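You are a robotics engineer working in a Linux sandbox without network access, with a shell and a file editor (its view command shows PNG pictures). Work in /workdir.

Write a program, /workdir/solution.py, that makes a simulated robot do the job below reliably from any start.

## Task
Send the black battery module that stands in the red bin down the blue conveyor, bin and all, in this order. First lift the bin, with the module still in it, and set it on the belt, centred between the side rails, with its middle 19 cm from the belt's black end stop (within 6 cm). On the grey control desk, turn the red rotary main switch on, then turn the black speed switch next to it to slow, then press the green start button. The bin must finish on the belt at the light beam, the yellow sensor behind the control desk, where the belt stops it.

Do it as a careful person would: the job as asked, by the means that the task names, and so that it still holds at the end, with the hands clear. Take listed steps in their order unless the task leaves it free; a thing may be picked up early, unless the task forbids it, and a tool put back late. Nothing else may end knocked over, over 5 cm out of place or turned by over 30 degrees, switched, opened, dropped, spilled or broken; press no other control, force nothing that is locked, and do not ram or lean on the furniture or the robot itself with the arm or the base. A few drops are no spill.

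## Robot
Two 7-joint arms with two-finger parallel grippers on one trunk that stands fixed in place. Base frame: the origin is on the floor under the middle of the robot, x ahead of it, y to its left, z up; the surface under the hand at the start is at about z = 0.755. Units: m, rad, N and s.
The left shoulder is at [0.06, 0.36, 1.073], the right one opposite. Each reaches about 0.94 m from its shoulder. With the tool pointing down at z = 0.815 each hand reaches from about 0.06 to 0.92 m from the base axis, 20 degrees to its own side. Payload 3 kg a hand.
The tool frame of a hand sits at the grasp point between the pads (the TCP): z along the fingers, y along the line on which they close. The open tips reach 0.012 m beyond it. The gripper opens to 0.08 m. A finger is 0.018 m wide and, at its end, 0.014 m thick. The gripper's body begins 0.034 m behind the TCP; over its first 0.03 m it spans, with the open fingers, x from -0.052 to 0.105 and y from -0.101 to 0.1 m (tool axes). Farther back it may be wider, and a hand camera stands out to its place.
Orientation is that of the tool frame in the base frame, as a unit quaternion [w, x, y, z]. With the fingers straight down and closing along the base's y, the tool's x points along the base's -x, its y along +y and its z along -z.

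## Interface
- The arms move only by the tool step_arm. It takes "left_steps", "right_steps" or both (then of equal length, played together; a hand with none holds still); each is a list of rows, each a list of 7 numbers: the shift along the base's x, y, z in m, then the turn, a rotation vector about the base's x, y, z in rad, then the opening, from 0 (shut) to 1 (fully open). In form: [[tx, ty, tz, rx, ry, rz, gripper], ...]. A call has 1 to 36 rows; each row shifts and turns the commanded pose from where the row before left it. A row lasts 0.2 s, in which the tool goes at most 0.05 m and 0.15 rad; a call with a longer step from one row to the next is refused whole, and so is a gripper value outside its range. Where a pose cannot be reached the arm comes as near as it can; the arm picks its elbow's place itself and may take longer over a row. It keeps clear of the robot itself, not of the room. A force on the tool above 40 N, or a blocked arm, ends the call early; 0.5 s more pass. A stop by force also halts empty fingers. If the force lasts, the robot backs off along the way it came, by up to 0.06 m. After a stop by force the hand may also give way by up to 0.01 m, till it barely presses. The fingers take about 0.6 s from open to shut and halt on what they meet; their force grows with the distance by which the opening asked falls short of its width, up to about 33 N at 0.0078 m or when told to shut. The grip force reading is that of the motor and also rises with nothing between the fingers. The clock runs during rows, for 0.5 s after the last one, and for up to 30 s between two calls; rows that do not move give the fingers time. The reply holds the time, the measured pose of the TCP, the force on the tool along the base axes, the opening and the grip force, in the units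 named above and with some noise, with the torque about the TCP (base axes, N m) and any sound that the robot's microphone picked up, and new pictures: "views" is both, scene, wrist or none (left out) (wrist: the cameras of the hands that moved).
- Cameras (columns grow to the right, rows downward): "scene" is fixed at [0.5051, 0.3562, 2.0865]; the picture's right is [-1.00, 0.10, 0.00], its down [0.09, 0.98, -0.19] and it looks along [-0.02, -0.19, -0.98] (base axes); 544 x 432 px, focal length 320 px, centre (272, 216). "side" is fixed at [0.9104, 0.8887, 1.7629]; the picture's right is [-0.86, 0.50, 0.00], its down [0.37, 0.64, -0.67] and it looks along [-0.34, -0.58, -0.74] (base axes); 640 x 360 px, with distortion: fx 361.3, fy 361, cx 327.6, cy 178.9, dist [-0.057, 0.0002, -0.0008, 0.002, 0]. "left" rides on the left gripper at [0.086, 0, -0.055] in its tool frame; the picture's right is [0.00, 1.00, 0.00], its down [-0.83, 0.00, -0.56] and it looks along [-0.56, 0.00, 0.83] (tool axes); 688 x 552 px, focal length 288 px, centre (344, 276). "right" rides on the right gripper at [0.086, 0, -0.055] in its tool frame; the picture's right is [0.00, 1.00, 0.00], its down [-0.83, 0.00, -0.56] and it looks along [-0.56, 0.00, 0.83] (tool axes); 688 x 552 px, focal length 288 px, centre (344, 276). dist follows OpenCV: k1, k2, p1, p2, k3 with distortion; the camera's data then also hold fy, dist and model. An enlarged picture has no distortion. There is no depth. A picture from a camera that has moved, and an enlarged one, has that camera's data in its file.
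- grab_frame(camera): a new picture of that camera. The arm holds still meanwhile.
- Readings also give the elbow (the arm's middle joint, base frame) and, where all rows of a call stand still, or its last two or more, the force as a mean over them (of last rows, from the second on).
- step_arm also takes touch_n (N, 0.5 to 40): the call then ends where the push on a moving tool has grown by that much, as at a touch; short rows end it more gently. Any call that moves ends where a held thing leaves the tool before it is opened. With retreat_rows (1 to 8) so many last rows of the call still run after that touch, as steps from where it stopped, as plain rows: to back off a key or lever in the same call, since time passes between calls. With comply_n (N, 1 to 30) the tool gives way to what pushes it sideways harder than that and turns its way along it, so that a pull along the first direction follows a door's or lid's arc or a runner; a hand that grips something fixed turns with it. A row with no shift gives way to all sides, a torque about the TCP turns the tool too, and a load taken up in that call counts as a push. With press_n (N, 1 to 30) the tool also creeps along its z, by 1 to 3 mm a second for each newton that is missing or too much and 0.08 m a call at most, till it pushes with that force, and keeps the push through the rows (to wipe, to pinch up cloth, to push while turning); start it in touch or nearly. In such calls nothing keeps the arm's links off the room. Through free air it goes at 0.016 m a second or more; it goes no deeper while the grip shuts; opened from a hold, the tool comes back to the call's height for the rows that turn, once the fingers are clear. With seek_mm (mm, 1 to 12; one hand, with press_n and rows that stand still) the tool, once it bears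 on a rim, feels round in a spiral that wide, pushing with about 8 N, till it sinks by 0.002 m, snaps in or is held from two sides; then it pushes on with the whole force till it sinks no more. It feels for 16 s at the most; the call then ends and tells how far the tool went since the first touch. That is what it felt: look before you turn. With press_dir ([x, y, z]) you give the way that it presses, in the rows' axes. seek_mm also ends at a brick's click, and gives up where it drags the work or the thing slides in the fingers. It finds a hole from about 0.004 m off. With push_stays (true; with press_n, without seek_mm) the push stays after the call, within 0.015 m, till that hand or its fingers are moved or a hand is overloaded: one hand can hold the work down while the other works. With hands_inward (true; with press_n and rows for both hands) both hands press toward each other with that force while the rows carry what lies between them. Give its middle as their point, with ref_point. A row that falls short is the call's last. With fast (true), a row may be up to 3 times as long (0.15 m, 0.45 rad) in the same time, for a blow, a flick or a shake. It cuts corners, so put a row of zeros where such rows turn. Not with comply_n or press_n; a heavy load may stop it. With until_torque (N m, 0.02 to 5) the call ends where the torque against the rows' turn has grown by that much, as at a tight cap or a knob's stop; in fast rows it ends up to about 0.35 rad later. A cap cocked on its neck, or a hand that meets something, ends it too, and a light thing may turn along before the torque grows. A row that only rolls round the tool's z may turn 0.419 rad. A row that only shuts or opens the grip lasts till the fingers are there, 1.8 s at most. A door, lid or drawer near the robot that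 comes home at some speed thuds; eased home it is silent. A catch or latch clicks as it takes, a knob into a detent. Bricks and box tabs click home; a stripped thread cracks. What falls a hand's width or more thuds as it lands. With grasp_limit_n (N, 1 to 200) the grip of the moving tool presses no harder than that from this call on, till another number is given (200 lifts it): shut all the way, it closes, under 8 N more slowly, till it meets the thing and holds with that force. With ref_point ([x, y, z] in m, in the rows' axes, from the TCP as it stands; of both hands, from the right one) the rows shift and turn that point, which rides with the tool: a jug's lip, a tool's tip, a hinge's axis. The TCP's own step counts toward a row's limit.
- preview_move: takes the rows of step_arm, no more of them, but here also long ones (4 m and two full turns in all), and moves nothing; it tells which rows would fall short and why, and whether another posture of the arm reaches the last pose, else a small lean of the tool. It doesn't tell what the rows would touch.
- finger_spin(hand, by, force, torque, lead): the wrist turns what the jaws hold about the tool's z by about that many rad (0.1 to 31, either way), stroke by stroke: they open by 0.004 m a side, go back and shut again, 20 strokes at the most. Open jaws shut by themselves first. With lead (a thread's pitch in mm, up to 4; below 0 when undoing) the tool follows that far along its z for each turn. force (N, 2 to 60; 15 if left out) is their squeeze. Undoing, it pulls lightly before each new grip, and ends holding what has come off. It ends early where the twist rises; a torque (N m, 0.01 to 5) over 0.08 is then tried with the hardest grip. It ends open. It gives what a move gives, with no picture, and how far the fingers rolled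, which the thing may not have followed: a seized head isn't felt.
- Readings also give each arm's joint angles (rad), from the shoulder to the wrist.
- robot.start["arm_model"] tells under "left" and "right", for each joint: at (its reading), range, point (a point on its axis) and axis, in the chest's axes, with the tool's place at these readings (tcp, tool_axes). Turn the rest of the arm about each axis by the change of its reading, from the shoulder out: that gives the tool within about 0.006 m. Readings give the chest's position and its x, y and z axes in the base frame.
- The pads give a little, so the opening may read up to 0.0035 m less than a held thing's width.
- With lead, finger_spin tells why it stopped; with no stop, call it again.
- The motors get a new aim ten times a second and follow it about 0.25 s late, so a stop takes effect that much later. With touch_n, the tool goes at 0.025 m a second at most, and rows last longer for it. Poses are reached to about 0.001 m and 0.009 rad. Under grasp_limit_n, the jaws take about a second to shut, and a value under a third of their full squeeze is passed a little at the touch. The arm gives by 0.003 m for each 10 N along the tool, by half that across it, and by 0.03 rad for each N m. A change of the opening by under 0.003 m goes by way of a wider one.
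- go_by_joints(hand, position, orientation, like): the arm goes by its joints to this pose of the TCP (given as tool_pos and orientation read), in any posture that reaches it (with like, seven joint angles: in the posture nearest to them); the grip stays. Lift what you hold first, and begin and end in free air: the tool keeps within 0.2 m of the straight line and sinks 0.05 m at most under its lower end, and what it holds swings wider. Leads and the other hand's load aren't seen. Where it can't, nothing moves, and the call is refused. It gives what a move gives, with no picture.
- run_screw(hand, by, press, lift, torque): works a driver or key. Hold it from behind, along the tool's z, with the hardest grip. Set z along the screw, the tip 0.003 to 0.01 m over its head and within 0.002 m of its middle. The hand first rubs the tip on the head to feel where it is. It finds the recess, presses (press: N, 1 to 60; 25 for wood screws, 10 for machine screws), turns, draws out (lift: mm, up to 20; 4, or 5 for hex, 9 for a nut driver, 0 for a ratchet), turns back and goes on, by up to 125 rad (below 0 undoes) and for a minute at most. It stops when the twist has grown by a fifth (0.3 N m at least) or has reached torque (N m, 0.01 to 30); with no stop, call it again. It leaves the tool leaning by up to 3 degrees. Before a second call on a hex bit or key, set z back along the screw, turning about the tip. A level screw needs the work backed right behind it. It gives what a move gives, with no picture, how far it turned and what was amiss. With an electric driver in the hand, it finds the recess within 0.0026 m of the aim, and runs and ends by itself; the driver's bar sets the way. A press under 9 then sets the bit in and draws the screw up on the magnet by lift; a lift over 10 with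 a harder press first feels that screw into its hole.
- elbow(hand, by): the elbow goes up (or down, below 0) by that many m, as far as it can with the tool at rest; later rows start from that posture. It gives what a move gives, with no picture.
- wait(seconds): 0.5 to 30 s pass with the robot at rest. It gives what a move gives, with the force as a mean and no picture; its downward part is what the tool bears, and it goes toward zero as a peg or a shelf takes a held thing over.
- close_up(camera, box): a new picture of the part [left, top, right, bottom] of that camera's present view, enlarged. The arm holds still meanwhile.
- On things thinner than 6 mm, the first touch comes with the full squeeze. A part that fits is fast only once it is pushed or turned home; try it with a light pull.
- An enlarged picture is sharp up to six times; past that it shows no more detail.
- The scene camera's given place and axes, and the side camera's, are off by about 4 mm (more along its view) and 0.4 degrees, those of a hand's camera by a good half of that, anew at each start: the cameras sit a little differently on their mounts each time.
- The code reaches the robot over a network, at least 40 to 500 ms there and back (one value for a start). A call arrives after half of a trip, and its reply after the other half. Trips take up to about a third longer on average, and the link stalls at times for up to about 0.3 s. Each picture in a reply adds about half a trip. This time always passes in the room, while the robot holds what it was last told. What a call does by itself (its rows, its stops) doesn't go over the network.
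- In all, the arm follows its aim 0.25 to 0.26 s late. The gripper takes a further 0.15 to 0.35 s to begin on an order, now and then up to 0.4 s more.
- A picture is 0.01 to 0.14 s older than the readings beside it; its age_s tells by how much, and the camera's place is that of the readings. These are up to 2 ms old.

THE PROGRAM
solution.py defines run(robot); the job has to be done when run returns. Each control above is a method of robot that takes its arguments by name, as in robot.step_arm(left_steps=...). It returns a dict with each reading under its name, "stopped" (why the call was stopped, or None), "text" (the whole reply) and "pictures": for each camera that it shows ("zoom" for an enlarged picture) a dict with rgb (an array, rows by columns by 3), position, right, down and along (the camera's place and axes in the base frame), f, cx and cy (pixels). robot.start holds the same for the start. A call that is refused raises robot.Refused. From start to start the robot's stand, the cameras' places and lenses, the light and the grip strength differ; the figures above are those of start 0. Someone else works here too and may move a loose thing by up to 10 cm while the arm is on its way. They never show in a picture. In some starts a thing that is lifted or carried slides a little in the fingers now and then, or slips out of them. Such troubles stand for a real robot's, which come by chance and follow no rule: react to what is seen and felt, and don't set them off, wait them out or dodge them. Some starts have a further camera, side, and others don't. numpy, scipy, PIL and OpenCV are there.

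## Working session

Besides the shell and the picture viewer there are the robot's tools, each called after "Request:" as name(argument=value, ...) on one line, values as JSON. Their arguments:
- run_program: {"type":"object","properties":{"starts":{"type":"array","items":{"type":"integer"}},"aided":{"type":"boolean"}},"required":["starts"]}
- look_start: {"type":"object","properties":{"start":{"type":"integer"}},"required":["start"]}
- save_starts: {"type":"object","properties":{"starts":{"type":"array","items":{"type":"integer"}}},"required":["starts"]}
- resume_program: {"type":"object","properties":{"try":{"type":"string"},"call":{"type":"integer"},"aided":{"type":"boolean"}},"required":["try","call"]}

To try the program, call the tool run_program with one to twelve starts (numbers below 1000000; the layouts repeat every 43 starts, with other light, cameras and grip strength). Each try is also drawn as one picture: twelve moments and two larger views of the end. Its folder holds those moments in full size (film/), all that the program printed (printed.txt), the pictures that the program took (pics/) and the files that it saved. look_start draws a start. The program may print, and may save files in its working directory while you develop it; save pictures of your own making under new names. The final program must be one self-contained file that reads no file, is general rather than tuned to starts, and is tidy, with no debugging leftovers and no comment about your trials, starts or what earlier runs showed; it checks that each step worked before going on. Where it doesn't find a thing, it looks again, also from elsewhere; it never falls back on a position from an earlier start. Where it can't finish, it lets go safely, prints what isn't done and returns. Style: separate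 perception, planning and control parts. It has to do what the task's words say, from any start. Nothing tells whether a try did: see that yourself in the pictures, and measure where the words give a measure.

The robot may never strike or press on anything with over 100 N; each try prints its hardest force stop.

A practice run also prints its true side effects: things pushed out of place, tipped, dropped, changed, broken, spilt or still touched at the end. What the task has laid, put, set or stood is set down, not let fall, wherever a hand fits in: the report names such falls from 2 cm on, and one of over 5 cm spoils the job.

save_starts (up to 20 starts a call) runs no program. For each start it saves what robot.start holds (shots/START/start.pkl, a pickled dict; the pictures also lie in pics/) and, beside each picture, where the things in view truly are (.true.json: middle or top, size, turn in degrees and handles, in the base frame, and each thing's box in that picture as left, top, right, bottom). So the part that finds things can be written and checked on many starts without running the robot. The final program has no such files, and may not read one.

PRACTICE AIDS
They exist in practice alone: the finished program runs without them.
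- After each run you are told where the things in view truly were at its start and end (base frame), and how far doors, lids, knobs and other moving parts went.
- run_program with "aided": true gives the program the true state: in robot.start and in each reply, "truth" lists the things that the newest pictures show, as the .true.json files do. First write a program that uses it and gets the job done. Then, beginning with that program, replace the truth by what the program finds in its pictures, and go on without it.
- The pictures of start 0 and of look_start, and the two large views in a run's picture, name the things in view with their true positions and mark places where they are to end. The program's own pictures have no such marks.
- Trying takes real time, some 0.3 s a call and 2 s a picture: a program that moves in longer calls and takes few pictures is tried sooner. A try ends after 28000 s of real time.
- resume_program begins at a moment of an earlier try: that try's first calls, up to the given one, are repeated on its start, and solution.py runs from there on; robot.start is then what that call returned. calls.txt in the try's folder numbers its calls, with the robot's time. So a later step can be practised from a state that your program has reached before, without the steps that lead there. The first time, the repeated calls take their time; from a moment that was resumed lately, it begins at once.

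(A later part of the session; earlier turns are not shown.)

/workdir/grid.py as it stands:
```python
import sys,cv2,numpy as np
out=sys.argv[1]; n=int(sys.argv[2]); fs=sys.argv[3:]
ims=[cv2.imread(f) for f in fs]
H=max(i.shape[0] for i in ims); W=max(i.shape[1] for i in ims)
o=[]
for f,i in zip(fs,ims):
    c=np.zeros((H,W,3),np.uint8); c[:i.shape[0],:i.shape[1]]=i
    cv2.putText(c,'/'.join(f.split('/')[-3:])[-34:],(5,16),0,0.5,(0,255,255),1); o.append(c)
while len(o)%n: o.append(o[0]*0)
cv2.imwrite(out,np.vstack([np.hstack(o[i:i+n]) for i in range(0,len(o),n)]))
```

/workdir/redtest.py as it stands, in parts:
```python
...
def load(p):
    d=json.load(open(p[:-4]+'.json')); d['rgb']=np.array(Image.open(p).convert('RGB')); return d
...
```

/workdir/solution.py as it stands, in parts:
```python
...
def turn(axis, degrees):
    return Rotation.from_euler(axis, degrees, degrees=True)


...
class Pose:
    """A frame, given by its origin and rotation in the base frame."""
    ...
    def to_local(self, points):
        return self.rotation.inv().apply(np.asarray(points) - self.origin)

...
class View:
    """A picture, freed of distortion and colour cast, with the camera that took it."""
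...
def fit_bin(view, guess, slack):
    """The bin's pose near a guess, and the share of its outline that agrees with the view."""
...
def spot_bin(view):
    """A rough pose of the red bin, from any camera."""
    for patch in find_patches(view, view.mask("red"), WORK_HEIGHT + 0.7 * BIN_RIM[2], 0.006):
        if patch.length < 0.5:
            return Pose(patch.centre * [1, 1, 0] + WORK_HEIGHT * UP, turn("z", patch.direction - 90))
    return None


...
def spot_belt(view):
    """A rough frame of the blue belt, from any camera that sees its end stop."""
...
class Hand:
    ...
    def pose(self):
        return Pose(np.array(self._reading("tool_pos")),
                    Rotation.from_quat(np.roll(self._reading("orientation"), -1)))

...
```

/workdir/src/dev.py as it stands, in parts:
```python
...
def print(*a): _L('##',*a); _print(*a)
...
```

Request:
run_program(starts=[1009,2222,3581,4740,5913,6067,7354,8128,9496,10875,23456,87001], aided=false)

```text
start 1009: the program ran to its end; ended at 226 s after 115 calls; force stops 0; side effects: none; picture: runs/025_start1009/film.png
truly, at the start (base frame, m): reject bin middle [0.58, 0.65, 0.831], turned 0.0 degrees; conveyor loading spot top [0.835, 0.23, 0.76], turned -90.0 degrees; bench main switch middle [0.505, -0.49, 0.769], turned to -45.0 degrees (shut -45.0, open 45.0); belt speed switch middle [0.505, -0.42, 0.769], turned to 45.0 degrees (shut -45.0, open 45.0); belt start button middle [0.505, -0.21, 0.765], slid to -0.0 (shut 0.0, open 0.004); conveyor light beam top [0.835, -0.37, 0.76], turned -90.0 degrees; bench emergency stop middle [0.6, -0.47, 0.789], slid to 0.0 (shut 0.0, open 0.008); belt direction switch middle [0.505, -0.345, 0.769], turned to 45.0 degrees (shut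 -45.0, open 45.0); belt stop button middle [0.505, -0.27, 0.765], slid to -0.0 (shut 0.0, open 0.004); test button middle [0.525, -0.05, 0.75], slid to -0.0 (shut 0.0, open 0.004)
truly, at the end (base frame, m): reject bin middle [0.837, -0.307, 0.82], turned 1.0 degrees; conveyor loading spot top [0.835, 0.23, 0.76], turned -90.0 degrees; bench main switch middle [0.505, -0.49, 0.769], turned to 45.0 degrees (shut -45.0, open 45.0); belt speed switch middle [0.505, -0.42, 0.769], turned to -44.7 degrees (shut -45.0, open 45.0); belt start button middle [0.505, -0.21, 0.765], slid to -0.0 (shut 0.0, open 0.004); conveyor light beam top [0.835, -0.37, 0.76], turned -90.0 degrees; bench emergency stop middle [0.6, -0.47, 0.789], slid to 0.0 (shut 0.0, open 0.008); belt direction switch middle [0.505, -0.345, 0.769], turned to 45.0 degrees (shut -45.0, open 45.0); belt stop button middle [0.505, -0.27, 0.765], slid to -0.0 (shut 0.0, open 0.004); rag middle [0.62, 0.31, 0.708], its own corners [[0.557, 0.374, 0.706], [0.556, 0.368, 0.708], [0.56, 0.368, 0.709], [0.563, 0.372, 0.711]], 27% lying open; battery module middle [0.835, -0.237, 0.844], turned -89.0 degrees
truly, parts that move: bench main switch turns from -45 (shut) to 45 (open) degrees: -45 at the start, -45 to 45 on the way, 45 at the end; belt speed switch turns from -45 (shut) to 45 (open) degrees: 45 at the start, -45 to 45 on the way, -44.7 at the end; belt start button slides from 0 (shut) to 4 (open) mm: -0 at the start, -0 to 3.1 on the way, -0 at the end; bench emergency stop slides from 0 (shut) to 8 (open) mm: 0 at the start, 0 to 0 on the way, 0 at the end; belt direction switch turns from -45 (shut) to 45 (open) degrees: 45 at the start, 45 to 45 on the way, 45 at the end; belt stop button slides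 from 0 (shut) to 4 (open) mm: -0 at the start, -0 to -0 on the way, -0 at the end; test button slides from 0 (shut) to 4 (open) mm: -0 at the start, -0 to -0 on the way, -0 at the end; charger switch turns from -45 (shut) to 45 (open) degrees: -45 at the start, -45 to -45 on the way, -45 at the end
Done: the bin stands on the belt at the light beam.

start 2222: the program ran to its end; ended at 201 s after 116 calls; force stops 0; side effects: none; picture: runs/025_start2222/film.png
truly, at the start (base frame, m): reject bin middle [0.58, 0.65, 0.831], turned 0.0 degrees; conveyor loading spot top [0.835, 0.23, 0.76], turned -90.0 degrees; bench main switch middle [0.505, -0.49, 0.769], turned to -45.0 degrees (shut -45.0, open 45.0); belt speed switch middle [0.505, -0.42, 0.769], turned to 45.0 degrees (shut -45.0, open 45.0); belt start button middle [0.505, -0.21, 0.765], slid to -0.0 (shut 0.0, open 0.004); conveyor light beam top [0.835, -0.37, 0.76], turned -90.0 degrees; bench emergency stop middle [0.6, -0.47, 0.789], slid to 0.0 (shut 0.0, open 0.008); belt direction switch middle [0.505, -0.345, 0.769], turned to 45.0 degrees (shut -45.0, open 45.0); belt stop button middle [0.505, -0.27, 0.765], slid to -0.0 (shut 0.0, open 0.004); battery module middle [0.58, 0.72, 0.855], turned -90.0 degrees
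truly, at the end (base frame, m): reject bin middle [0.836, -0.307, 0.82], turned 1.0 degrees; conveyor loading spot top [0.835, 0.23, 0.76], turned -90.0 degrees; bench main switch middle [0.505, -0.49, 0.769], turned to 45.0 degrees (shut -45.0, open 45.0); belt speed switch middle [0.505, -0.42, 0.769], turned to -45.0 degrees (shut -45.0, open 45.0); belt start button middle [0.505, -0.21, 0.765], slid to -0.0 (shut 0.0, open 0.004); conveyor light beam top [0.835, -0.37, 0.76], turned -90.0 degrees; bench emergency stop middle [0.6, -0.47, 0.789], slid to 0.0 (shut 0.0, open 0.008); belt direction switch middle [0.505, -0.345, 0.769], turned to 45.0 degrees (shut -45.0, open 45.0); belt stop button middle [0.505, -0.27, 0.765], slid to -0.0 (shut 0.0, open 0.004); rag middle [0.62, 0.31, 0.708], its own corners [[0.557, 0.374, 0.706], [0.556, 0.368, 0.708], [0.56, 0.368, 0.709], [0.563, 0.372, 0.711]], 27% lying open; battery module middle [0.835, -0.237, 0.844], turned -89.0 degrees
truly, parts that move: bench main switch turns from -45 (shut) to 45 (open) degrees: -45 at the start, -45 to 45 on the way, 45 at the end; belt speed switch turns from -45 (shut) to 45 (open) degrees: 45 at the start, -45 to 45 on the way, -45 at the end; belt start button slides from 0 (shut) to 4 (open) mm: -0 at the start, -0 to 3 on the way, -0 at the end; bench emergency stop slides from 0 (shut) to 8 (open) mm: 0 at the start, 0 to 0 on the way, 0 at the end; belt direction switch turns from -45 (shut) to 45 (open) degrees: 45 at the start, 45 to 45 on the way, 45 at the end; belt stop button slides from 0 (shut) to 4 (open) mm: -0 at the start, -0 to -0 on the way, -0 at the end; charger switch turns from -45 (shut) to 45 (open) degrees: -45 at the start, -45 to -45 on the way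, -45 at the end; test button slides from 0 (shut) to 4 (open) mm: -0 at the start, -0 to -0 on the way, -0 at the end
Done: the bin stands on the belt at the light beam.

start 3581: the program ran to its end; ended at 175 s after 115 calls; force stops 0; side effects: none; picture: runs/025_start3581/film.png
truly, at the start (base frame, m): reject bin middle [0.58, 0.6, 0.831], turned 0.0 degrees; conveyor loading spot top [0.835, 0.18, 0.76], turned -90.0 degrees; bench main switch middle [0.505, -0.54, 0.769], turned to -45.0 degrees (shut -45.0, open 45.0); belt speed switch middle [0.505, -0.47, 0.769], turned to 45.0 degrees (shut -45.0, open 45.0); belt start button middle [0.505, -0.26, 0.765], slid to -0.0 (shut 0.0, open 0.004); conveyor light beam top [0.835, -0.42, 0.76], turned -90.0 degrees; battery module middle [0.58, 0.67, 0.855], turned -90.0 degrees; belt direction switch middle [0.505, -0.395, 0.769], turned to 45.0 degrees (shut -45.0, open 45.0); bench emergency stop middle [0.6, -0.52, 0.789], slid to 0.0 (shut 0.0, open 0.008); belt stop button middle [0.505, -0.32, 0.765], slid to -0.0 (shut 0.0, open 0.004); small wooden pallet middle [0.65, 0.65, 0.738], turned -90.0 degrees
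truly, at the end (base frame, m): reject bin middle [0.835, -0.357, 0.82], turned 1.0 degrees; conveyor loading spot top [0.835, 0.18, 0.76], turned -90.0 degrees; bench main switch middle [0.505, -0.54, 0.769], turned to 45.0 degrees (shut -45.0, open 45.0); belt speed switch middle [0.505, -0.47, 0.769], turned to -44.9 degrees (shut -45.0, open 45.0); belt start button middle [0.505, -0.26, 0.765], slid to -0.0 (shut 0.0, open 0.004); conveyor light beam top [0.835, -0.42, 0.76], turned -90.0 degrees; bench emergency stop middle [0.6, -0.52, 0.789], slid to 0.0 (shut 0.0, open 0.008); belt direction switch middle [0.505, -0.395, 0.769], turned to 45.0 degrees (shut -45.0, open 45.0); belt stop button middle [0.505, -0.32, 0.765], slid to -0.0 (shut 0.0, open 0.004); battery module middle [0.833, -0.286, 0.844], turned -89.0 degrees
truly, parts that move: bench main switch turns from -45 (shut) to 45 (open) degrees: -45 at the start, -45 to 45 on the way, 45 at the end; belt speed switch turns from -45 (shut) to 45 (open) degrees: 45 at the start, -45 to 45 on the way, -44.9 at the end; belt start button slides from 0 (shut) to 4 (open) mm: -0 at the start, -0 to 3 on the way, -0 at the end; belt direction switch turns from -45 (shut) to 45 (open) degrees: 45 at the start, 45 to 45 on the way, 45 at the end; bench emergency stop slides from 0 (shut) to 8 (open) mm: 0 at the start, 0 to 0 on the way, 0 at the end; belt stop button slides from 0 (shut) to 4 (open) mm: -0 at the start, -0 to -0 on the way, -0 at the end; charger switch turns from -45 (shut) to 45 (open) degrees: -45 at the start, -45 to -45 on the way, -45 at the end; test button slides from 0 (shut) to 4 (open) mm: -0 at the start, -0 to -0 on the way, -0 at the end
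Done: the bin stands on the belt at the light beam.

start 4740: the program ran to its end; ended at 181 s after 115 calls; force stops 0; side effects: none; picture: runs/025_start4740/film.png
truly, at the start (base frame, m): reject bin middle [0.58, 0.7, 0.831], turned 0.0 degrees; conveyor loading spot top [0.835, 0.28, 0.76], turned -90.0 degrees; bench main switch middle [0.505, -0.44, 0.769], turned to -45.0 degrees (shut -45.0, open 45.0); belt speed switch middle [0.505, -0.37, 0.769], turned to 45.0 degrees (shut -45.0, open 45.0); belt start button middle [0.505, -0.16, 0.765], slid to -0.0 (shut 0.0, open 0.004); conveyor light beam top [0.835, -0.32, 0.76], turned -90.0 degrees; bench emergency stop middle [0.6, -0.42, 0.789], slid to 0.0 (shut 0.0, open 0.008); belt direction switch middle [0.505, -0.295, 0.769], turned to 45.0 degrees (shut -45.0, open 45.0); belt stop button middle [0.505, -0.22, 0.765], slid to -0.0 (shut 0.0, open 0.004); test button middle [0.525, 0.0, 0.75], slid to -0.0 (shut 0.0, open 0.004)
truly, at the end (base frame, m): reject bin middle [0.834, -0.257, 0.82], turned 0.0 degrees; conveyor loading spot top [0.835, 0.28, 0.76], turned -90.0 degrees; bench main switch middle [0.505, -0.44, 0.769], turned to 45.0 degrees (shut -45.0, open 45.0); belt speed switch middle [0.505, -0.37, 0.769], turned to -45.0 degrees (shut -45.0, open 45.0); belt start button middle [0.505, -0.16, 0.765], slid to -0.0 (shut 0.0, open 0.004); conveyor light beam top [0.835, -0.32, 0.76], turned -90.0 degrees; bench emergency stop middle [0.6, -0.42, 0.789], slid to 0.0 (shut 0.0, open 0.008); belt direction switch middle [0.505, -0.295, 0.769], turned to 45.0 degrees (shut -45.0, open 45.0); belt stop button middle [0.505, -0.22, 0.765], slid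 to -0.0 (shut 0.0, open 0.004); rag middle [0.62, 0.36, 0.708], its own corners [[0.557, 0.424, 0.706], [0.556, 0.418, 0.708], [0.56, 0.418, 0.709], [0.563, 0.422, 0.711]], 27% lying open; battery module middle [0.833, -0.188, 0.844], turned -89.0 degrees
truly, parts that move: bench main switch turns from -45 (shut) to 45 (open) degrees: -45 at the start, -45 to 45 on the way, 45 at the end; belt speed switch turns from -45 (shut) to 45 (open) degrees: 45 at the start, -45 to 45 on the way, -45 at the end; belt start button slides from 0 (shut) to 4 (open) mm: -0 at the start, -0 to 4 on the way, -0 at the end; bench emergency stop slides from 0 (shut) to 8 (open) mm: 0 at the start, 0 to 0 on the way, 0 at the end; belt direction switch turns from -45 (shut) to 45 (open) degrees: 45 at the start, 45 to 45 on the way, 45 at the end; belt stop button slides from 0 (shut) to 4 (open) mm: -0 at the start, -0 to -0 on the way, -0 at the end; test button slides from 0 (shut) to 4 (open) mm: -0 at the start, -0 to -0 on the way, -0 at the end; charger switch turns from -45 (shut) to 45 (open) degrees: -45 at the start, -45 to -45 on the way, -45 at the end
Done: the bin stands on the belt at the light beam.

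start 5913: the program ran to its end; ended at 180 s after 116 calls; force stops 0; side effects: none; picture: runs/025_start5913/film.png
truly, at the start (base frame, m): reject bin middle [0.58, 0.7, 0.831], turned 0.0 degrees; conveyor loading spot top [0.835, 0.28, 0.76], turned -90.0 degrees; bench main switch middle [0.505, -0.44, 0.769], turned to -45.0 degrees (shut -45.0, open 45.0); belt speed switch middle [0.505, -0.37, 0.769], turned to 45.0 degrees (shut -45.0, open 45.0); belt start button middle [0.505, -0.16, 0.765], slid to -0.0 (shut 0.0, open 0.004); conveyor light beam top [0.835, -0.32, 0.76], turned -90.0 degrees; belt direction switch middle [0.505, -0.295, 0.769], turned to 45.0 degrees (shut -45.0, open 45.0); bench emergency stop middle [0.6, -0.42, 0.789], slid to 0.0 (shut 0.0, open 0.008); test button middle [0.525, 0.0, 0.75], slid to -0.0 (shut 0.0, open 0.004); belt stop button middle [0.505, -0.22, 0.765], slid to -0.0 (shut 0.0, open 0.004)
truly, at the end (base frame, m): reject bin middle [0.836, -0.257, 0.82], turned 1.0 degrees; conveyor loading spot top [0.835, 0.28, 0.76], turned -90.0 degrees; bench main switch middle [0.505, -0.44, 0.769], turned to 44.9 degrees (shut -45.0, open 45.0); belt speed switch middle [0.505, -0.37, 0.769], turned to -44.8 degrees (shut -45.0, open 45.0); belt start button middle [0.505, -0.16, 0.765], slid to -0.0 (shut 0.0, open 0.004); conveyor light beam top [0.835, -0.32, 0.76], turned -90.0 degrees; bench emergency stop middle [0.6, -0.42, 0.789], slid to 0.0 (shut 0.0, open 0.008); belt direction switch middle [0.505, -0.295, 0.769], turned to 45.0 degrees (shut -45.0, open 45.0); belt stop button middle [0.505, -0.22, 0.765], slid to -0.0 (shut 0.0, open 0.004); rag middle [0.62, 0.36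, 0.708], its own corners [[0.557, 0.424, 0.706], [0.556, 0.418, 0.708], [0.56, 0.418, 0.709], [0.563, 0.422, 0.711]], 27% lying open; battery module middle [0.835, -0.187, 0.844], turned -89.0 degrees
truly, parts that move: bench main switch turns from -45 (shut) to 45 (open) degrees: -45 at the start, -45 to 45 on the way, 44.9 at the end; belt speed switch turns from -45 (shut) to 45 (open) degrees: 45 at the start, -44.8 to 45 on the way, -44.8 at the end; belt start button slides from 0 (shut) to 4 (open) mm: -0 at the start, -0 to 3.1 on the way, -0 at the end; belt direction switch turns from -45 (shut) to 45 (open) degrees: 45 at the start, 45 to 45 on the way, 45 at the end; bench emergency stop slides from 0 (shut) to 8 (open) mm: 0 at the start, 0 to 0 on the way, 0 at the end; test button slides from 0 (shut) to 4 (open) mm: -0 at the start, -0 to -0 on the way, -0 at the end; belt stop button slides from 0 (shut) to 4 (open) mm: -0 at the start, -0 to -0 on the way, -0 at the end; charger switch turns from -45 (shut) to 45 (open) degrees: -45 at the start, -45 to -45 on the way, -45 at the end
Done: the bin stands on the belt at the light beam.

start 6067: the program ran to its end; ended at 191 s after 115 calls; force stops 0; side effects: none; picture: runs/025_start6067/film.png
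truly, at the start (base frame, m): reject bin middle [0.58, 0.7, 0.831], turned 0.0 degrees; conveyor loading spot top [0.835, 0.28, 0.76], turned -90.0 degrees; bench main switch middle [0.505, -0.44, 0.769], turned to -45.0 degrees (shut -45.0, open 45.0); belt speed switch middle [0.505, -0.37, 0.769], turned to 45.0 degrees (shut -45.0, open 45.0); belt start button middle [0.505, -0.16, 0.765], slid to -0.0 (shut 0.0, open 0.004); conveyor light beam top [0.835, -0.32, 0.76], turned -90.0 degrees; test button middle [0.525, 0.0, 0.75], slid to -0.0 (shut 0.0, open 0.004); bench emergency stop middle [0.6, -0.42, 0.789], slid to 0.0 (shut 0.0, open 0.008); belt direction switch middle [0.505, -0.295, 0.769], turned to 45.0 degrees (shut -45.0, open 45.0); belt stop button middle [0.505, -0.22, 0.765], slid to -0.0 (shut 0.0, open 0.004)
truly, at the end (base frame, m): reject bin middle [0.834, -0.258, 0.82], turned 0.0 degrees; conveyor loading spot top [0.835, 0.28, 0.76], turned -90.0 degrees; bench main switch middle [0.505, -0.44, 0.769], turned to 45.0 degrees (shut -45.0, open 45.0); belt speed switch middle [0.505, -0.37, 0.769], turned to -44.5 degrees (shut -45.0, open 45.0); belt start button middle [0.505, -0.16, 0.765], slid to -0.0 (shut 0.0, open 0.004); conveyor light beam top [0.835, -0.32, 0.76], turned -90.0 degrees; bench emergency stop middle [0.6, -0.42, 0.789], slid to 0.0 (shut 0.0, open 0.008); belt direction switch middle [0.505, -0.295, 0.769], turned to 45.0 degrees (shut -45.0, open 45.0); belt stop button middle [0.505, -0.22, 0.765], slid to -0.0 (shut 0.0, open 0.004); rag middle [0.62, 0.36, 0.708], its own corners [[0.557, 0.424, 0.706], [0.556, 0.418, 0.708], [0.56, 0.418, 0.709], [0.563, 0.422, 0.711]], 27% lying open; battery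 module middle [0.833, -0.188, 0.844], turned -90.0 degrees
truly, parts that move: bench main switch turns from -45 (shut) to 45 (open) degrees: -45 at the start, -45 to 45 on the way, 45 at the end; belt speed switch turns from -45 (shut) to 45 (open) degrees: 45 at the start, -44.5 to 45 on the way, -44.5 at the end; belt start button slides from 0 (shut) to 4 (open) mm: -0 at the start, -0 to 3.1 on the way, -0 at the end; test button slides from 0 (shut) to 4 (open) mm: -0 at the start, -0 to -0 on the way, -0 at the end; bench emergency stop slides from 0 (shut) to 8 (open) mm: 0 at the start, 0 to 0 on the way, 0 at the end; belt direction switch turns from -45 (shut) to 45 (open) degrees: 45 at the start, 45 to 45 on the way, 45 at the end; belt stop button slides from 0 (shut) to 4 (open) mm: -0 at the start, -0 to -0 on the way, -0 at the end; sprung contact pin slides from 0 (shut) to 3 (open) mm: -0 at the start, -0 to -0 on the way, -0 at the end
Done: the bin stands on the belt at the light beam.

start 7354: the program ran to its end; ended at 186 s after 115 calls; force stops 0; side effects: none; picture: runs/025_start7354/film.png
truly, at the start (base frame, m): reject bin middle [0.58, 0.7, 0.831], turned 0.0 degrees; conveyor loading spot top [0.835, 0.28, 0.76], turned -90.0 degrees; bench main switch middle [0.505, -0.44, 0.769], turned to -45.0 degrees (shut -45.0, open 45.0); belt speed switch middle [0.505, -0.37, 0.769], turned to 45.0 degrees (shut -45.0, open 45.0); belt start button middle [0.505, -0.16, 0.765], slid to -0.0 (shut 0.0, open 0.004); conveyor light beam top [0.835, -0.32, 0.76], turned -90.0 degrees; belt direction switch middle [0.505, -0.295, 0.769], turned to 45.0 degrees (shut -45.0, open 45.0); test button middle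 [0.525, 0.0, 0.75], slid to -0.0 (shut 0.0, open 0.004); belt stop button middle [0.505, -0.22, 0.765], slid to -0.0 (shut 0.0, open 0.004); bench emergency stop middle [0.6, -0.42, 0.789], slid to 0.0 (shut 0.0, open 0.008); rag middle [0.62, 0.36, 0.708], its own corners [[0.557, 0.424, 0.706], [0.556, 0.418, 0.708], [0.56, 0.418, 0.709], [0.563, 0.422, 0.711]], 27% lying open
truly, at the end (base frame, m): reject bin middle [0.834, -0.258, 0.82], turned 1.0 degrees; conveyor loading spot top [0.835, 0.28, 0.76], turned -90.0 degrees; bench main switch middle [0.505, -0.44, 0.769], turned to 45.0 degrees (shut -45.0, open 45.0); belt speed switch middle [0.505, -0.37, 0.769], turned to -44.6 degrees (shut -45.0, open 45.0); belt start button middle [0.505, -0.16, 0.765], slid to -0.0 (shut 0.0, open 0.004); conveyor light beam top [0.835, -0.32, 0.76], turned -90.0 degrees; bench emergency stop middle [0.6, -0.42, 0.789], slid to 0.0 (shut 0.0, open 0.008); belt direction switch middle [0.505, -0.295, 0.769], turned to 45.0 degrees (shut -45.0, open 45.0); belt stop button middle [0.505, -0.22, 0.765], slid to -0.0 (shut 0.0, open 0.004); rag middle [0.62, 0.36, 0.708], its own corners [[0.557, 0.424, 0.706], [0.556, 0.418, 0.708], [0.56, 0.418, 0.709], [0.563, 0.422, 0.711]], 27% lying open; battery module middle [0.833, -0.188, 0.844], turned -90.0 degrees
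truly, parts that move: bench main switch turns from -45 (shut) to 45 (open) degrees: -45 at the start, -45 to 45 on the way, 45 at the end; belt speed switch turns from -45 (shut) to 45 (open) degrees: 45 at the start, -44.7 to 45 on the way, -44.6 at the end; belt start button slides from 0 (shut) to 4 (open) mm: -0 at the start, -0 to 3.1 on the way, -0 at the end; belt direction switch turns from -45 (shut) to 45 (open) degrees: 45 at the start, 45 to 45 on the way, 45 at the end; test button slides from 0 (shut) to 4 (open) mm: -0 at the start, -0 to -0 on the way, -0 at the end; belt stop button slides from 0 (shut) to 4 (open) mm: -0 at the start, -0 to -0 on the way, -0 at the end; bench emergency stop slides from 0 (shut) to 8 (open) mm: 0 at the start, 0 to 0 on the way, 0 at the end; charger switch turns from -45 (shut) to 45 (open) degrees: -45 at the start, -45 to -45 on the way, -45 at the end
Done: the bin stands on the belt at the light beam.

start 8128: the program ran to its end; ended at 200 s after 115 calls; force stops 0; side effects: none; picture: runs/025_start8128/film.png
truly, at the start (base frame, m): reject bin middle [0.58, 0.7, 0.831], turned 0.0 degrees; conveyor loading spot top [0.835, 0.28, 0.76], turned -90.0 degrees; bench main switch middle [0.505, -0.44, 0.769], turned to -45.0 degrees (shut -45.0, open 45.0); belt speed switch middle [0.505, -0.37, 0.769], turned to 45.0 degrees (shut -45.0, open 45.0); belt start button middle [0.505, -0.16, 0.765], slid to -0.0 (shut 0.0, open 0.004); conveyor light beam top [0.835, -0.32, 0.76], turned -90.0 degrees; bench emergency stop middle [0.6, -0.42, 0.789], slid to 0.0 (shut 0.0, open 0.008); belt direction switch middle [0.505, -0.295, 0.769], turned to 45.0 degrees (shut -45.0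, open 45.0); belt stop button middle [0.505, -0.22, 0.765], slid to -0.0 (shut 0.0, open 0.004); test button middle [0.525, 0.0, 0.75], slid to -0.0 (shut 0.0, open 0.004)
truly, at the end (base frame, m): reject bin middle [0.836, -0.257, 0.82], turned 0.0 degrees; conveyor loading spot top [0.835, 0.28, 0.76], turned -90.0 degrees; bench main switch middle [0.505, -0.44, 0.769], turned to 44.4 degrees (shut -45.0, open 45.0); belt speed switch middle [0.505, -0.37, 0.769], turned to -45.0 degrees (shut -45.0, open 45.0); belt start button middle [0.505, -0.16, 0.765], slid to -0.0 (shut 0.0, open 0.004); conveyor light beam top [0.835, -0.32, 0.76], turned -90.0 degrees; bench emergency stop middle [0.6, -0.42, 0.789], slid to 0.0 (shut 0.0, open 0.008); belt direction switch middle [0.505, -0.295, 0.769], turned to 45.0 degrees (shut -45.0, open 45.0); belt stop button middle [0.505, -0.22, 0.765], slid to -0.0 (shut 0.0, open 0.004); rag middle [0.62, 0.36, 0.708], its own corners [[0.557, 0.424, 0.706], [0.556, 0.418, 0.708], [0.56, 0.418, 0.709], [0.563, 0.422, 0.711]], 27% lying open
truly, parts that move: bench main switch turns from -45 (shut) to 45 (open) degrees: -45 at the start, -45 to 44.4 on the way, 44.4 at the end; belt speed switch turns from -45 (shut) to 45 (open) degrees: 45 at the start, -45 to 45 on the way, -45 at the end; belt start button slides from 0 (shut) to 4 (open) mm: -0 at the start, -0 to 4 on the way, -0 at the end; bench emergency stop slides from 0 (shut) to 8 (open) mm: 0 at the start, 0 to 0 on the way, 0 at the end; belt direction switch turns from -45 (shut) to 45 (open) degrees: 45 at the start, 45 to 45 on the way, 45 at the end; belt stop button slides from 0 (shut) to 4 (open) mm: -0 at the start, -0 to -0 on the way, -0 at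 the end; test button slides from 0 (shut) to 4 (open) mm: -0 at the start, -0 to -0 on the way, -0 at the end; charger switch turns from -45 (shut) to 45 (open) degrees: -45 at the start, -45 to -45 on the way, -45 at the end
Done: the bin stands on the belt at the light beam.

start 9496: the program ran to its end; ended at 176 s after 118 calls; force stops 0; side effects: none; picture: runs/025_start9496/film.png
truly, at the start (base frame, m): reject bin middle [0.58, 0.65, 0.831], turned 0.0 degrees; conveyor loading spot top [0.835, 0.23, 0.76], turned -90.0 degrees; bench main switch middle [0.505, -0.49, 0.769], turned to -45.0 degrees (shut -45.0, open 45.0); belt speed switch middle [0.505, -0.42, 0.769], turned to 45.0 degrees (shut -45.0, open 45.0); belt start button middle [0.505, -0.21, 0.765], slid to -0.0 (shut 0.0, open 0.004); conveyor light beam top [0.835, -0.37, 0.76], turned -90.0 degrees; belt direction switch middle [0.505, -0.345, 0.769], turned to 45.0 degrees (shut -45.0, open 45.0); belt stop button middle [0.505, -0.27, 0.765], slid to -0.0 (shut 0.0, open 0.004); battery module middle [0.58, 0.72, 0.855], turned -90.0 degrees; bench emergency stop middle [0.6, -0.47, 0.789], slid to 0.0 (shut 0.0, open 0.008); small wooden pallet middle [0.65, 0.7, 0.738], turned -90.0 degrees; test button middle [0.525, -0.05, 0.75], slid to -0.0 (shut 0.0, open 0.004)
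truly, at the end (base frame, m): reject bin middle [0.833, -0.306, 0.82], turned 1.0 degrees; conveyor loading spot top [0.835, 0.23, 0.76], turned -90.0 degrees; bench main switch middle [0.505, -0.49, 0.769], turned to 44.9 degrees (shut -45.0, open 45.0); belt speed switch middle [0.505, -0.42, 0.769], turned to -44.7 degrees (shut -45.0, open 45.0); belt start button middle [0.505, -0.21, 0.765], slid to -0.0 (shut 0.0, open 0.004); conveyor light beam top [0.835, -0.37, 0.76], turned -90.0 degrees; bench emergency stop middle [0.6, -0.47, 0.789], slid to 0.0 (shut 0.0, open 0.008); belt direction switch middle [0.505, -0.345, 0.769], turned to 45.0 degrees (shut -45.0, open 45.0); belt stop button middle [0.505, -0.27, 0.765], slid to -0.0 (shut 0.0, open 0.004); rag middle [0.62, 0.31, 0.708], its own corners [[0.557, 0.374, 0.706], [0.556, 0.368, 0.708], [0.56, 0.368, 0.709], [0.563, 0.372, 0.711]], 27% lying open; battery module middle [0.831, -0.236, 0.844], turned -89.0 degrees
truly, parts that move: bench main switch turns from -45 (shut) to 45 (open) degrees: -45 at the start, -45 to 44.9 on the way, 44.9 at the end; belt speed switch turns from -45 (shut) to 45 (open) degrees: 45 at the start, -44.7 to 45 on the way, -44.7 at the end; belt start button slides from 0 (shut) to 4 (open) mm: -0 at the start, -0 to 4 on the way, -0 at the end; belt direction switch turns from -45 (shut) to 45 (open) degrees: 45 at the start, 45 to 45 on the way, 45 at the end; belt stop button slides from 0 (shut) to 4 (open) mm: -0 at the start, -0 to -0 on the way, -0 at the end; bench emergency stop slides from 0 (shut) to 8 (open) mm: 0 at the start, 0 to 0 on the way, 0 at the end; test button slides from 0 (shut) to 4 (open) mm: -0 at the start, -0 to -0 on the way, -0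 at the end; charger switch turns from -45 (shut) to 45 (open) degrees: -45 at the start, -45 to -45 on the way, -45 at the end
Done: the bin stands on the belt at the light beam.

start 10875: the program ran to its end; ended at 187 s after 117 calls; force stops 0; side effects: none; picture: runs/025_start10875/film.png
truly, at the start (base frame, m): reject bin middle [0.58, 0.65, 0.831], turned 0.0 degrees; conveyor loading spot top [0.835, 0.23, 0.76], turned -90.0 degrees; bench main switch middle [0.505, -0.49, 0.769], turned to -45.0 degrees (shut -45.0, open 45.0); belt speed switch middle [0.505, -0.42, 0.769], turned to 45.0 degrees (shut -45.0, open 45.0); belt start button middle [0.505, -0.21, 0.765], slid to -0.0 (shut 0.0, open 0.004); conveyor light beam top [0.835, -0.37, 0.76], turned -90.0 degrees; bench emergency stop middle [0.6, -0.47, 0.789], slid to 0.0 (shut 0.0, open 0.008); belt direction switch middle [0.505, -0.345, 0.769], turned to 45.0 degrees (shut -45.0, open 45.0); test button middle [0.525, -0.05, 0.75], slid to -0.0 (shut 0.0, open 0.004); belt stop button middle [0.505, -0.27, 0.765], slid to -0.0 (shut 0.0, open 0.004)
truly, at the end (base frame, m): reject bin middle [0.833, -0.308, 0.82], turned 0.0 degrees; conveyor loading spot top [0.835, 0.23, 0.76], turned -90.0 degrees; bench main switch middle [0.505, -0.49, 0.769], turned to 45.0 degrees (shut -45.0, open 45.0); belt speed switch middle [0.505, -0.42, 0.769], turned to -44.7 degrees (shut -45.0, open 45.0); belt start button middle [0.505, -0.21, 0.765], slid to -0.0 (shut 0.0, open 0.004); conveyor light beam top [0.835, -0.37, 0.76], turned -90.0 degrees; bench emergency stop middle [0.6, -0.47, 0.789], slid to 0.0 (shut 0.0, open 0.008); belt direction switch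 middle [0.505, -0.345, 0.769], turned to 45.0 degrees (shut -45.0, open 45.0); belt stop button middle [0.505, -0.27, 0.765], slid to -0.0 (shut 0.0, open 0.004); rag middle [0.62, 0.31, 0.708], its own corners [[0.557, 0.374, 0.706], [0.556, 0.368, 0.708], [0.56, 0.368, 0.709], [0.563, 0.372, 0.711]], 27% lying open; battery module middle [0.833, -0.238, 0.844], turned -89.0 degrees
truly, parts that move: bench main switch turns from -45 (shut) to 45 (open) degrees: -45 at the start, -45 to 45 on the way, 45 at the end; belt speed switch turns from -45 (shut) to 45 (open) degrees: 45 at the start, -44.7 to 45 on the way, -44.7 at the end; belt start button slides from 0 (shut) to 4 (open) mm: -0 at the start, -0 to 3.1 on the way, -0 at the end; bench emergency stop slides from 0 (shut) to 8 (open) mm: 0 at the start, 0 to 0 on the way, 0 at the end; belt direction switch turns from -45 (shut) to 45 (open) degrees: 45 at the start, 45 to 45 on the way, 45 at the end; test button slides from 0 (shut) to 4 (open) mm: -0 at the start, -0 to -0 on the way, -0 at the end; belt stop button slides from 0 (shut) to 4 (open) mm: -0 at the start, -0 to -0 on the way, -0 at the end; sprung contact pin slides from 0 (shut) to 3 (open) mm: -0 at the start, -0 to -0 on the way, -0 at the end
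Done: the bin stands on the belt at the light beam.

start 23456: the program ran to its end; ended at 224 s after 134 calls; force stops 0; side effects: none; picture: runs/025_start23456/film.png
truly, at the start (base frame, m): reject bin middle [0.58, 0.6, 0.831], turned 0.0 degrees; conveyor loading spot top [0.835, 0.18, 0.76], turned -90.0 degrees; bench main switch middle [0.505, -0.54, 0.769], turned to -45.0 degrees (shut -45.0, open 45.0); belt speed switch middle [0.505, -0.47, 0.769], turned to 45.0 degrees (shut -45.0, open 45.0); belt start button middle [0.505, -0.26, 0.765], slid to -0.0 (shut 0.0, open 0.004); conveyor light beam top [0.835, -0.42, 0.76], turned -90.0 degrees; belt direction switch middle [0.505, -0.395, 0.769], turned to 45.0 degrees (shut -45.0, open 45.0); bench emergency stop middle [0.6, -0.52, 0.789], slid to 0.0 (shut 0.0, open 0.008); belt stop button middle [0.505, -0.32, 0.765], slid to -0.0 (shut 0.0, open 0.004); test button middle [0.525, -0.1, 0.75], slid to -0.0 (shut 0.0, open 0.004)
truly, at the end (base frame, m): reject bin middle [0.835, -0.358, 0.82], turned 0.0 degrees; conveyor loading spot top [0.835, 0.18, 0.76], turned -90.0 degrees; bench main switch middle [0.505, -0.54, 0.769], turned to 45.0 degrees (shut -45.0, open 45.0); belt speed switch middle [0.505, -0.47, 0.769], turned to -44.5 degrees (shut -45.0, open 45.0); belt start button middle [0.505, -0.26, 0.765], slid to -0.0 (shut 0.0, open 0.004); conveyor light beam top [0.835, -0.42, 0.76], turned -90.0 degrees; bench emergency stop middle [0.6, -0.52, 0.789], slid to 0.0 (shut 0.0, open 0.008); belt direction switch middle [0.505, -0.395, 0.769], turned to 45.0 degrees (shut -45.0, open 45.0); belt stop button middle [0.505, -0.32, 0.765], slid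 to -0.0 (shut 0.0, open 0.004); battery module middle [0.838, -0.287, 0.844], turned -92.0 degrees
truly, parts that move: bench main switch turns from -45 (shut) to 45 (open) degrees: -45 at the start, -45 to 45 on the way, 45 at the end; belt speed switch turns from -45 (shut) to 45 (open) degrees: 45 at the start, -44.5 to 45 on the way, -44.5 at the end; belt start button slides from 0 (shut) to 4 (open) mm: -0 at the start, -0 to 3 on the way, -0 at the end; belt direction switch turns from -45 (shut) to 45 (open) degrees: 45 at the start, 45 to 45 on the way, 45 at the end; bench emergency stop slides from 0 (shut) to 8 (open) mm: 0 at the start, 0 to 0 on the way, 0 at the end; belt stop button slides from 0 (shut) to 4 (open) mm: -0 at the start, -0 to -0 on the way, -0 at the end; test button slides from 0 (shut) to 4 (open) mm: -0 at the start, -0 to -0 on the way, -0 at the end; charger switch turns from -45 (shut) to 45 (open) degrees: -45 at the start, -45 to -45 on the way, -45 at the end
Trying again: the bin slid in the fingers.
Done: the bin stands on the belt at the light beam.

start 87001: the program ran to its end; ended at 182 s after 117 calls; force stops 0; side effects: none; picture: runs/025_start87001/film.png
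truly, at the start (base frame, m): reject bin middle [0.58, 0.6, 0.831], turned 0.0 degrees; conveyor loading spot top [0.835, 0.18, 0.76], turned -90.0 degrees; bench main switch middle [0.505, -0.54, 0.769], turned to -45.0 degrees (shut -45.0, open 45.0); belt speed switch middle [0.505, -0.47, 0.769], turned to 45.0 degrees (shut -45.0, open 45.0); belt start button middle [0.505, -0.26, 0.765], slid to -0.0 (shut 0.0, open 0.004); conveyor light beam top [0.835, -0.42, 0.76], turned -90.0 degrees; battery module middle [0.58, 0.67, 0.855], turned -90.0 degrees; belt direction switch middle [0.505, -0.395, 0.769], turned to 45.0 degrees (shut -45.0, open 45.0); bench emergency stop middle [0.6, -0.52, 0.789], slid to 0.0 (shut 0.0, open 0.008); belt stop button middle [0.505, -0.32, 0.765], slid to -0.0 (shut 0.0, open 0.004); small wooden pallet middle [0.65, 0.65, 0.738], turned -90.0 degrees
truly, at the end (base frame, m): reject bin middle [0.835, -0.357, 0.82], turned 1.0 degrees; conveyor loading spot top [0.835, 0.18, 0.76], turned -90.0 degrees; bench main switch middle [0.505, -0.54, 0.769], turned to 45.0 degrees (shut -45.0, open 45.0); belt speed switch middle [0.505, -0.47, 0.769], turned to -44.4 degrees (shut -45.0, open 45.0); belt start button middle [0.505, -0.26, 0.765], slid to -0.0 (shut 0.0, open 0.004); conveyor light beam top [0.835, -0.42, 0.76], turned -90.0 degrees; bench emergency stop middle [0.6, -0.52, 0.789], slid to 0.0 (shut 0.0, open 0.008); belt direction switch middle [0.505, -0.395, 0.769], turned to 45.0 degrees (shut -45.0, open 45.0); belt stop button middle [0.505, -0.32, 0.765], slid to -0.0 (shut 0.0, open 0.004); battery module middle [0.835, -0.288, 0.844], turned -89.0 degrees
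truly, parts that move: bench main switch turns from -45 (shut) to 45 (open) degrees: -45 at the start, -45 to 45 on the way, 45 at the end; belt speed switch turns from -45 (shut) to 45 (open) degrees: 45 at the start, -44.4 to 45 on the way, -44.4 at the end; belt start button slides from 0 (shut) to 4 (open) mm: -0 at the start, -0 to 3 on the way, -0 at the end; belt direction switch turns from -45 (shut) to 45 (open) degrees: 45 at the start, 45 to 45 on the way, 45 at the end; bench emergency stop slides from 0 (shut) to 8 (open) mm: 0 at the start, 0 to 0 on the way, 0 at the end; belt stop button slides from 0 (shut) to 4 (open) mm: -0 at the start, -0 to -0 on the way, -0 at the end; charger switch turns from -45 (shut) to 45 (open) degrees: -45 at the start, -45 to -45 on the way, -45 at the end; test button slides from 0 (shut) to 4 (open) mm: -0 at the start, -0 to -0 on the way, -0 at the end
Done: the bin stands on the belt at the light beam.
```

```bash
cd /workdir && cmp solution.py runs/025_start1009/solution.py && echo same; cat > t7.py <<'E'
import glob,numpy as np,solution as S
from redtest import load
for d in sorted(glob.glob('runs/025_*')):
    sc=sorted(glob.glob(d+'/pics/*_scene.png'))
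    first_right=sorted(glob.glob(d+'/pics/*_right.png'))[1]
    p=[s for s in sc if s>first_right][0]
    v0=S.View(load(sc[0])); v=S.View(load(p))
    belt=S.spot_belt(v0)
    b=S.spot_bin(v); b=S.Pose(b.origin*[1,1,0]+[0,0,.76],b.rotation)
    fits=[S.fit_bin(v,S.Pose(b.origin,S.turn('z',k)*b.rotation),(.05,.05,1e-4,1e-4,1e-4,.3)) for k in(0,180)]
    q=max(fits,key=lambda f:f[1])[0]
    print(d[5:],'bin',q.origin[:2].round(3),'from stop %.3f'%-belt.pose.to_local(q.origin)[1],'off centre %.3f'%belt.pose.to_local(q.origin)[0])
E
python t7.py; python grid.py /tmp/g.png 2 $(ls runs/025_start8128/pics/*_right.png | tail -n 1) $(ls runs/025_start23456/pics/*_right.png | tail -n 1)
```

```text
same
025_start1009 bin [0.838 0.231] from stop 0.187 off centre -0.002
025_start10875 bin [0.838 0.238] from stop 0.192 off centre 0.001
025_start2222 bin [0.837 0.238] from stop 0.192 off centre 0.003
025_start23456 bin [0.842 0.183] from stop 0.194 off centre -0.001
025_start3581 bin [0.847 0.19 ] from stop 0.189 off centre 0.005
025_start4740 bin [0.832 0.291] from stop 0.186 off centre -0.002
025_start5913 bin [0.843 0.284] from stop 0.193 off centre 0.006
025_start6067 bin [0.835 0.283] from stop 0.185 off centre -0.001
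025_start7354 bin [0.833 0.289] from stop 0.194 off centre -0.002
025_start8128 bin [0.838 0.279] from stop 0.182 off centre -0.000
025_start87001 bin [0.841 0.189] from stop 0.191 off centre 0.005
025_start9496 bin [0.835 0.236] from stop 0.191 off centre -0.005
```

View /workdir/runs/025_start23456/film.png

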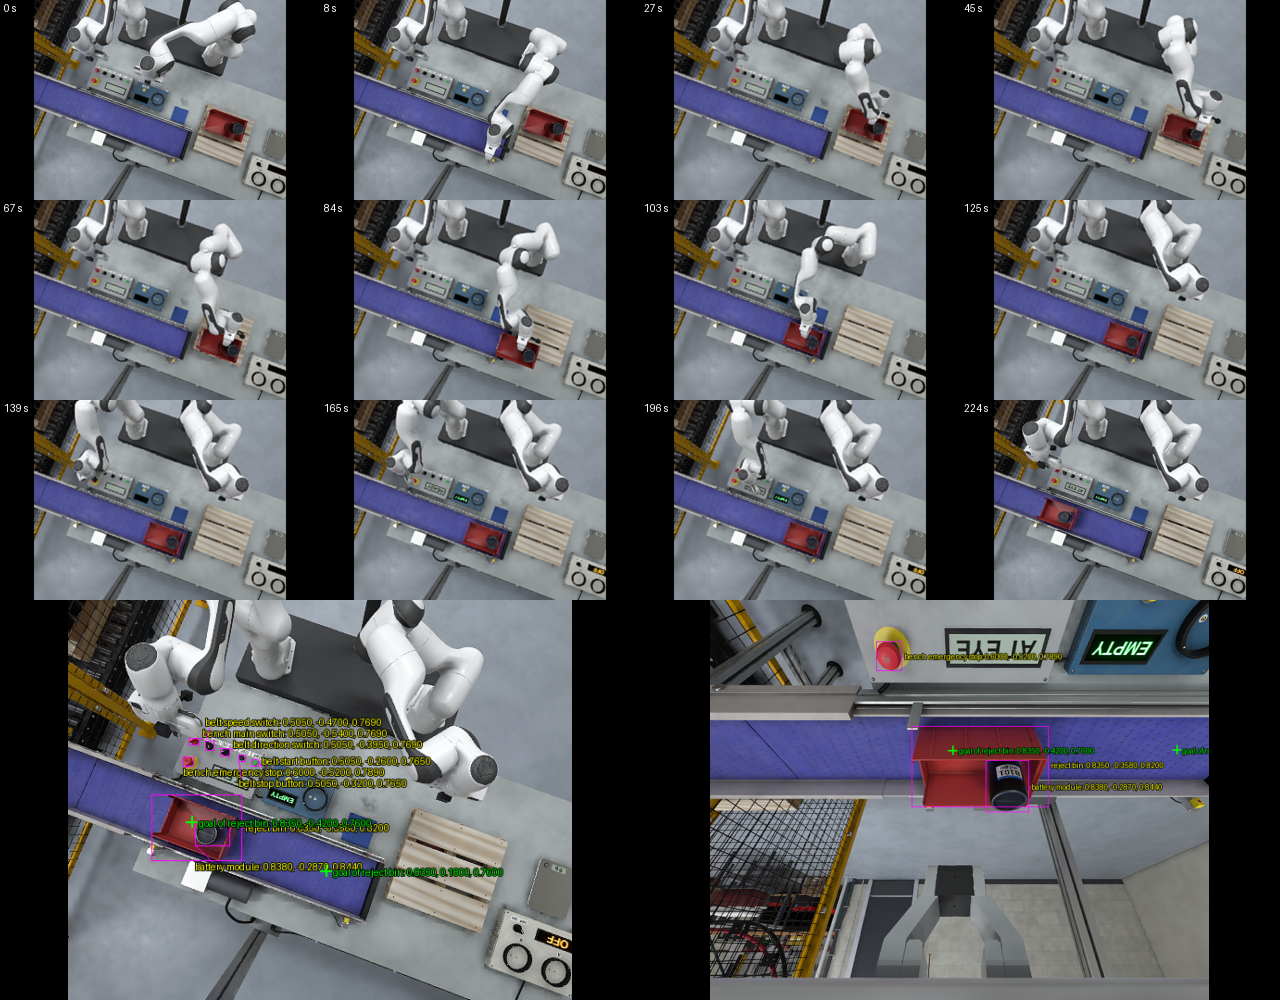

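View /tmp/g.png

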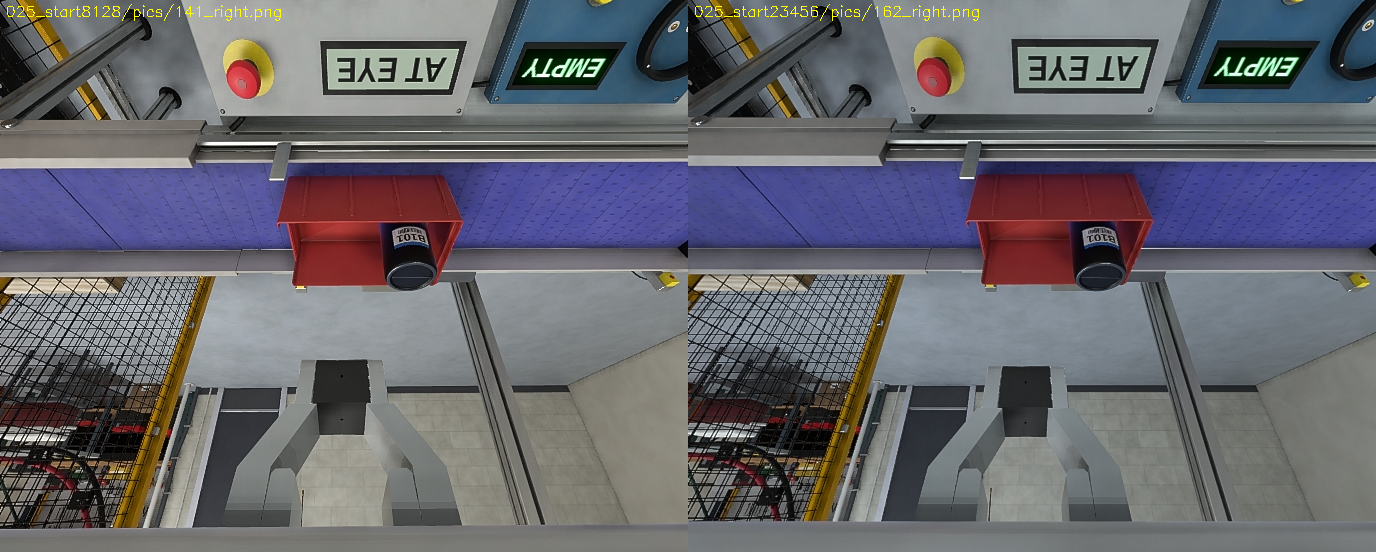

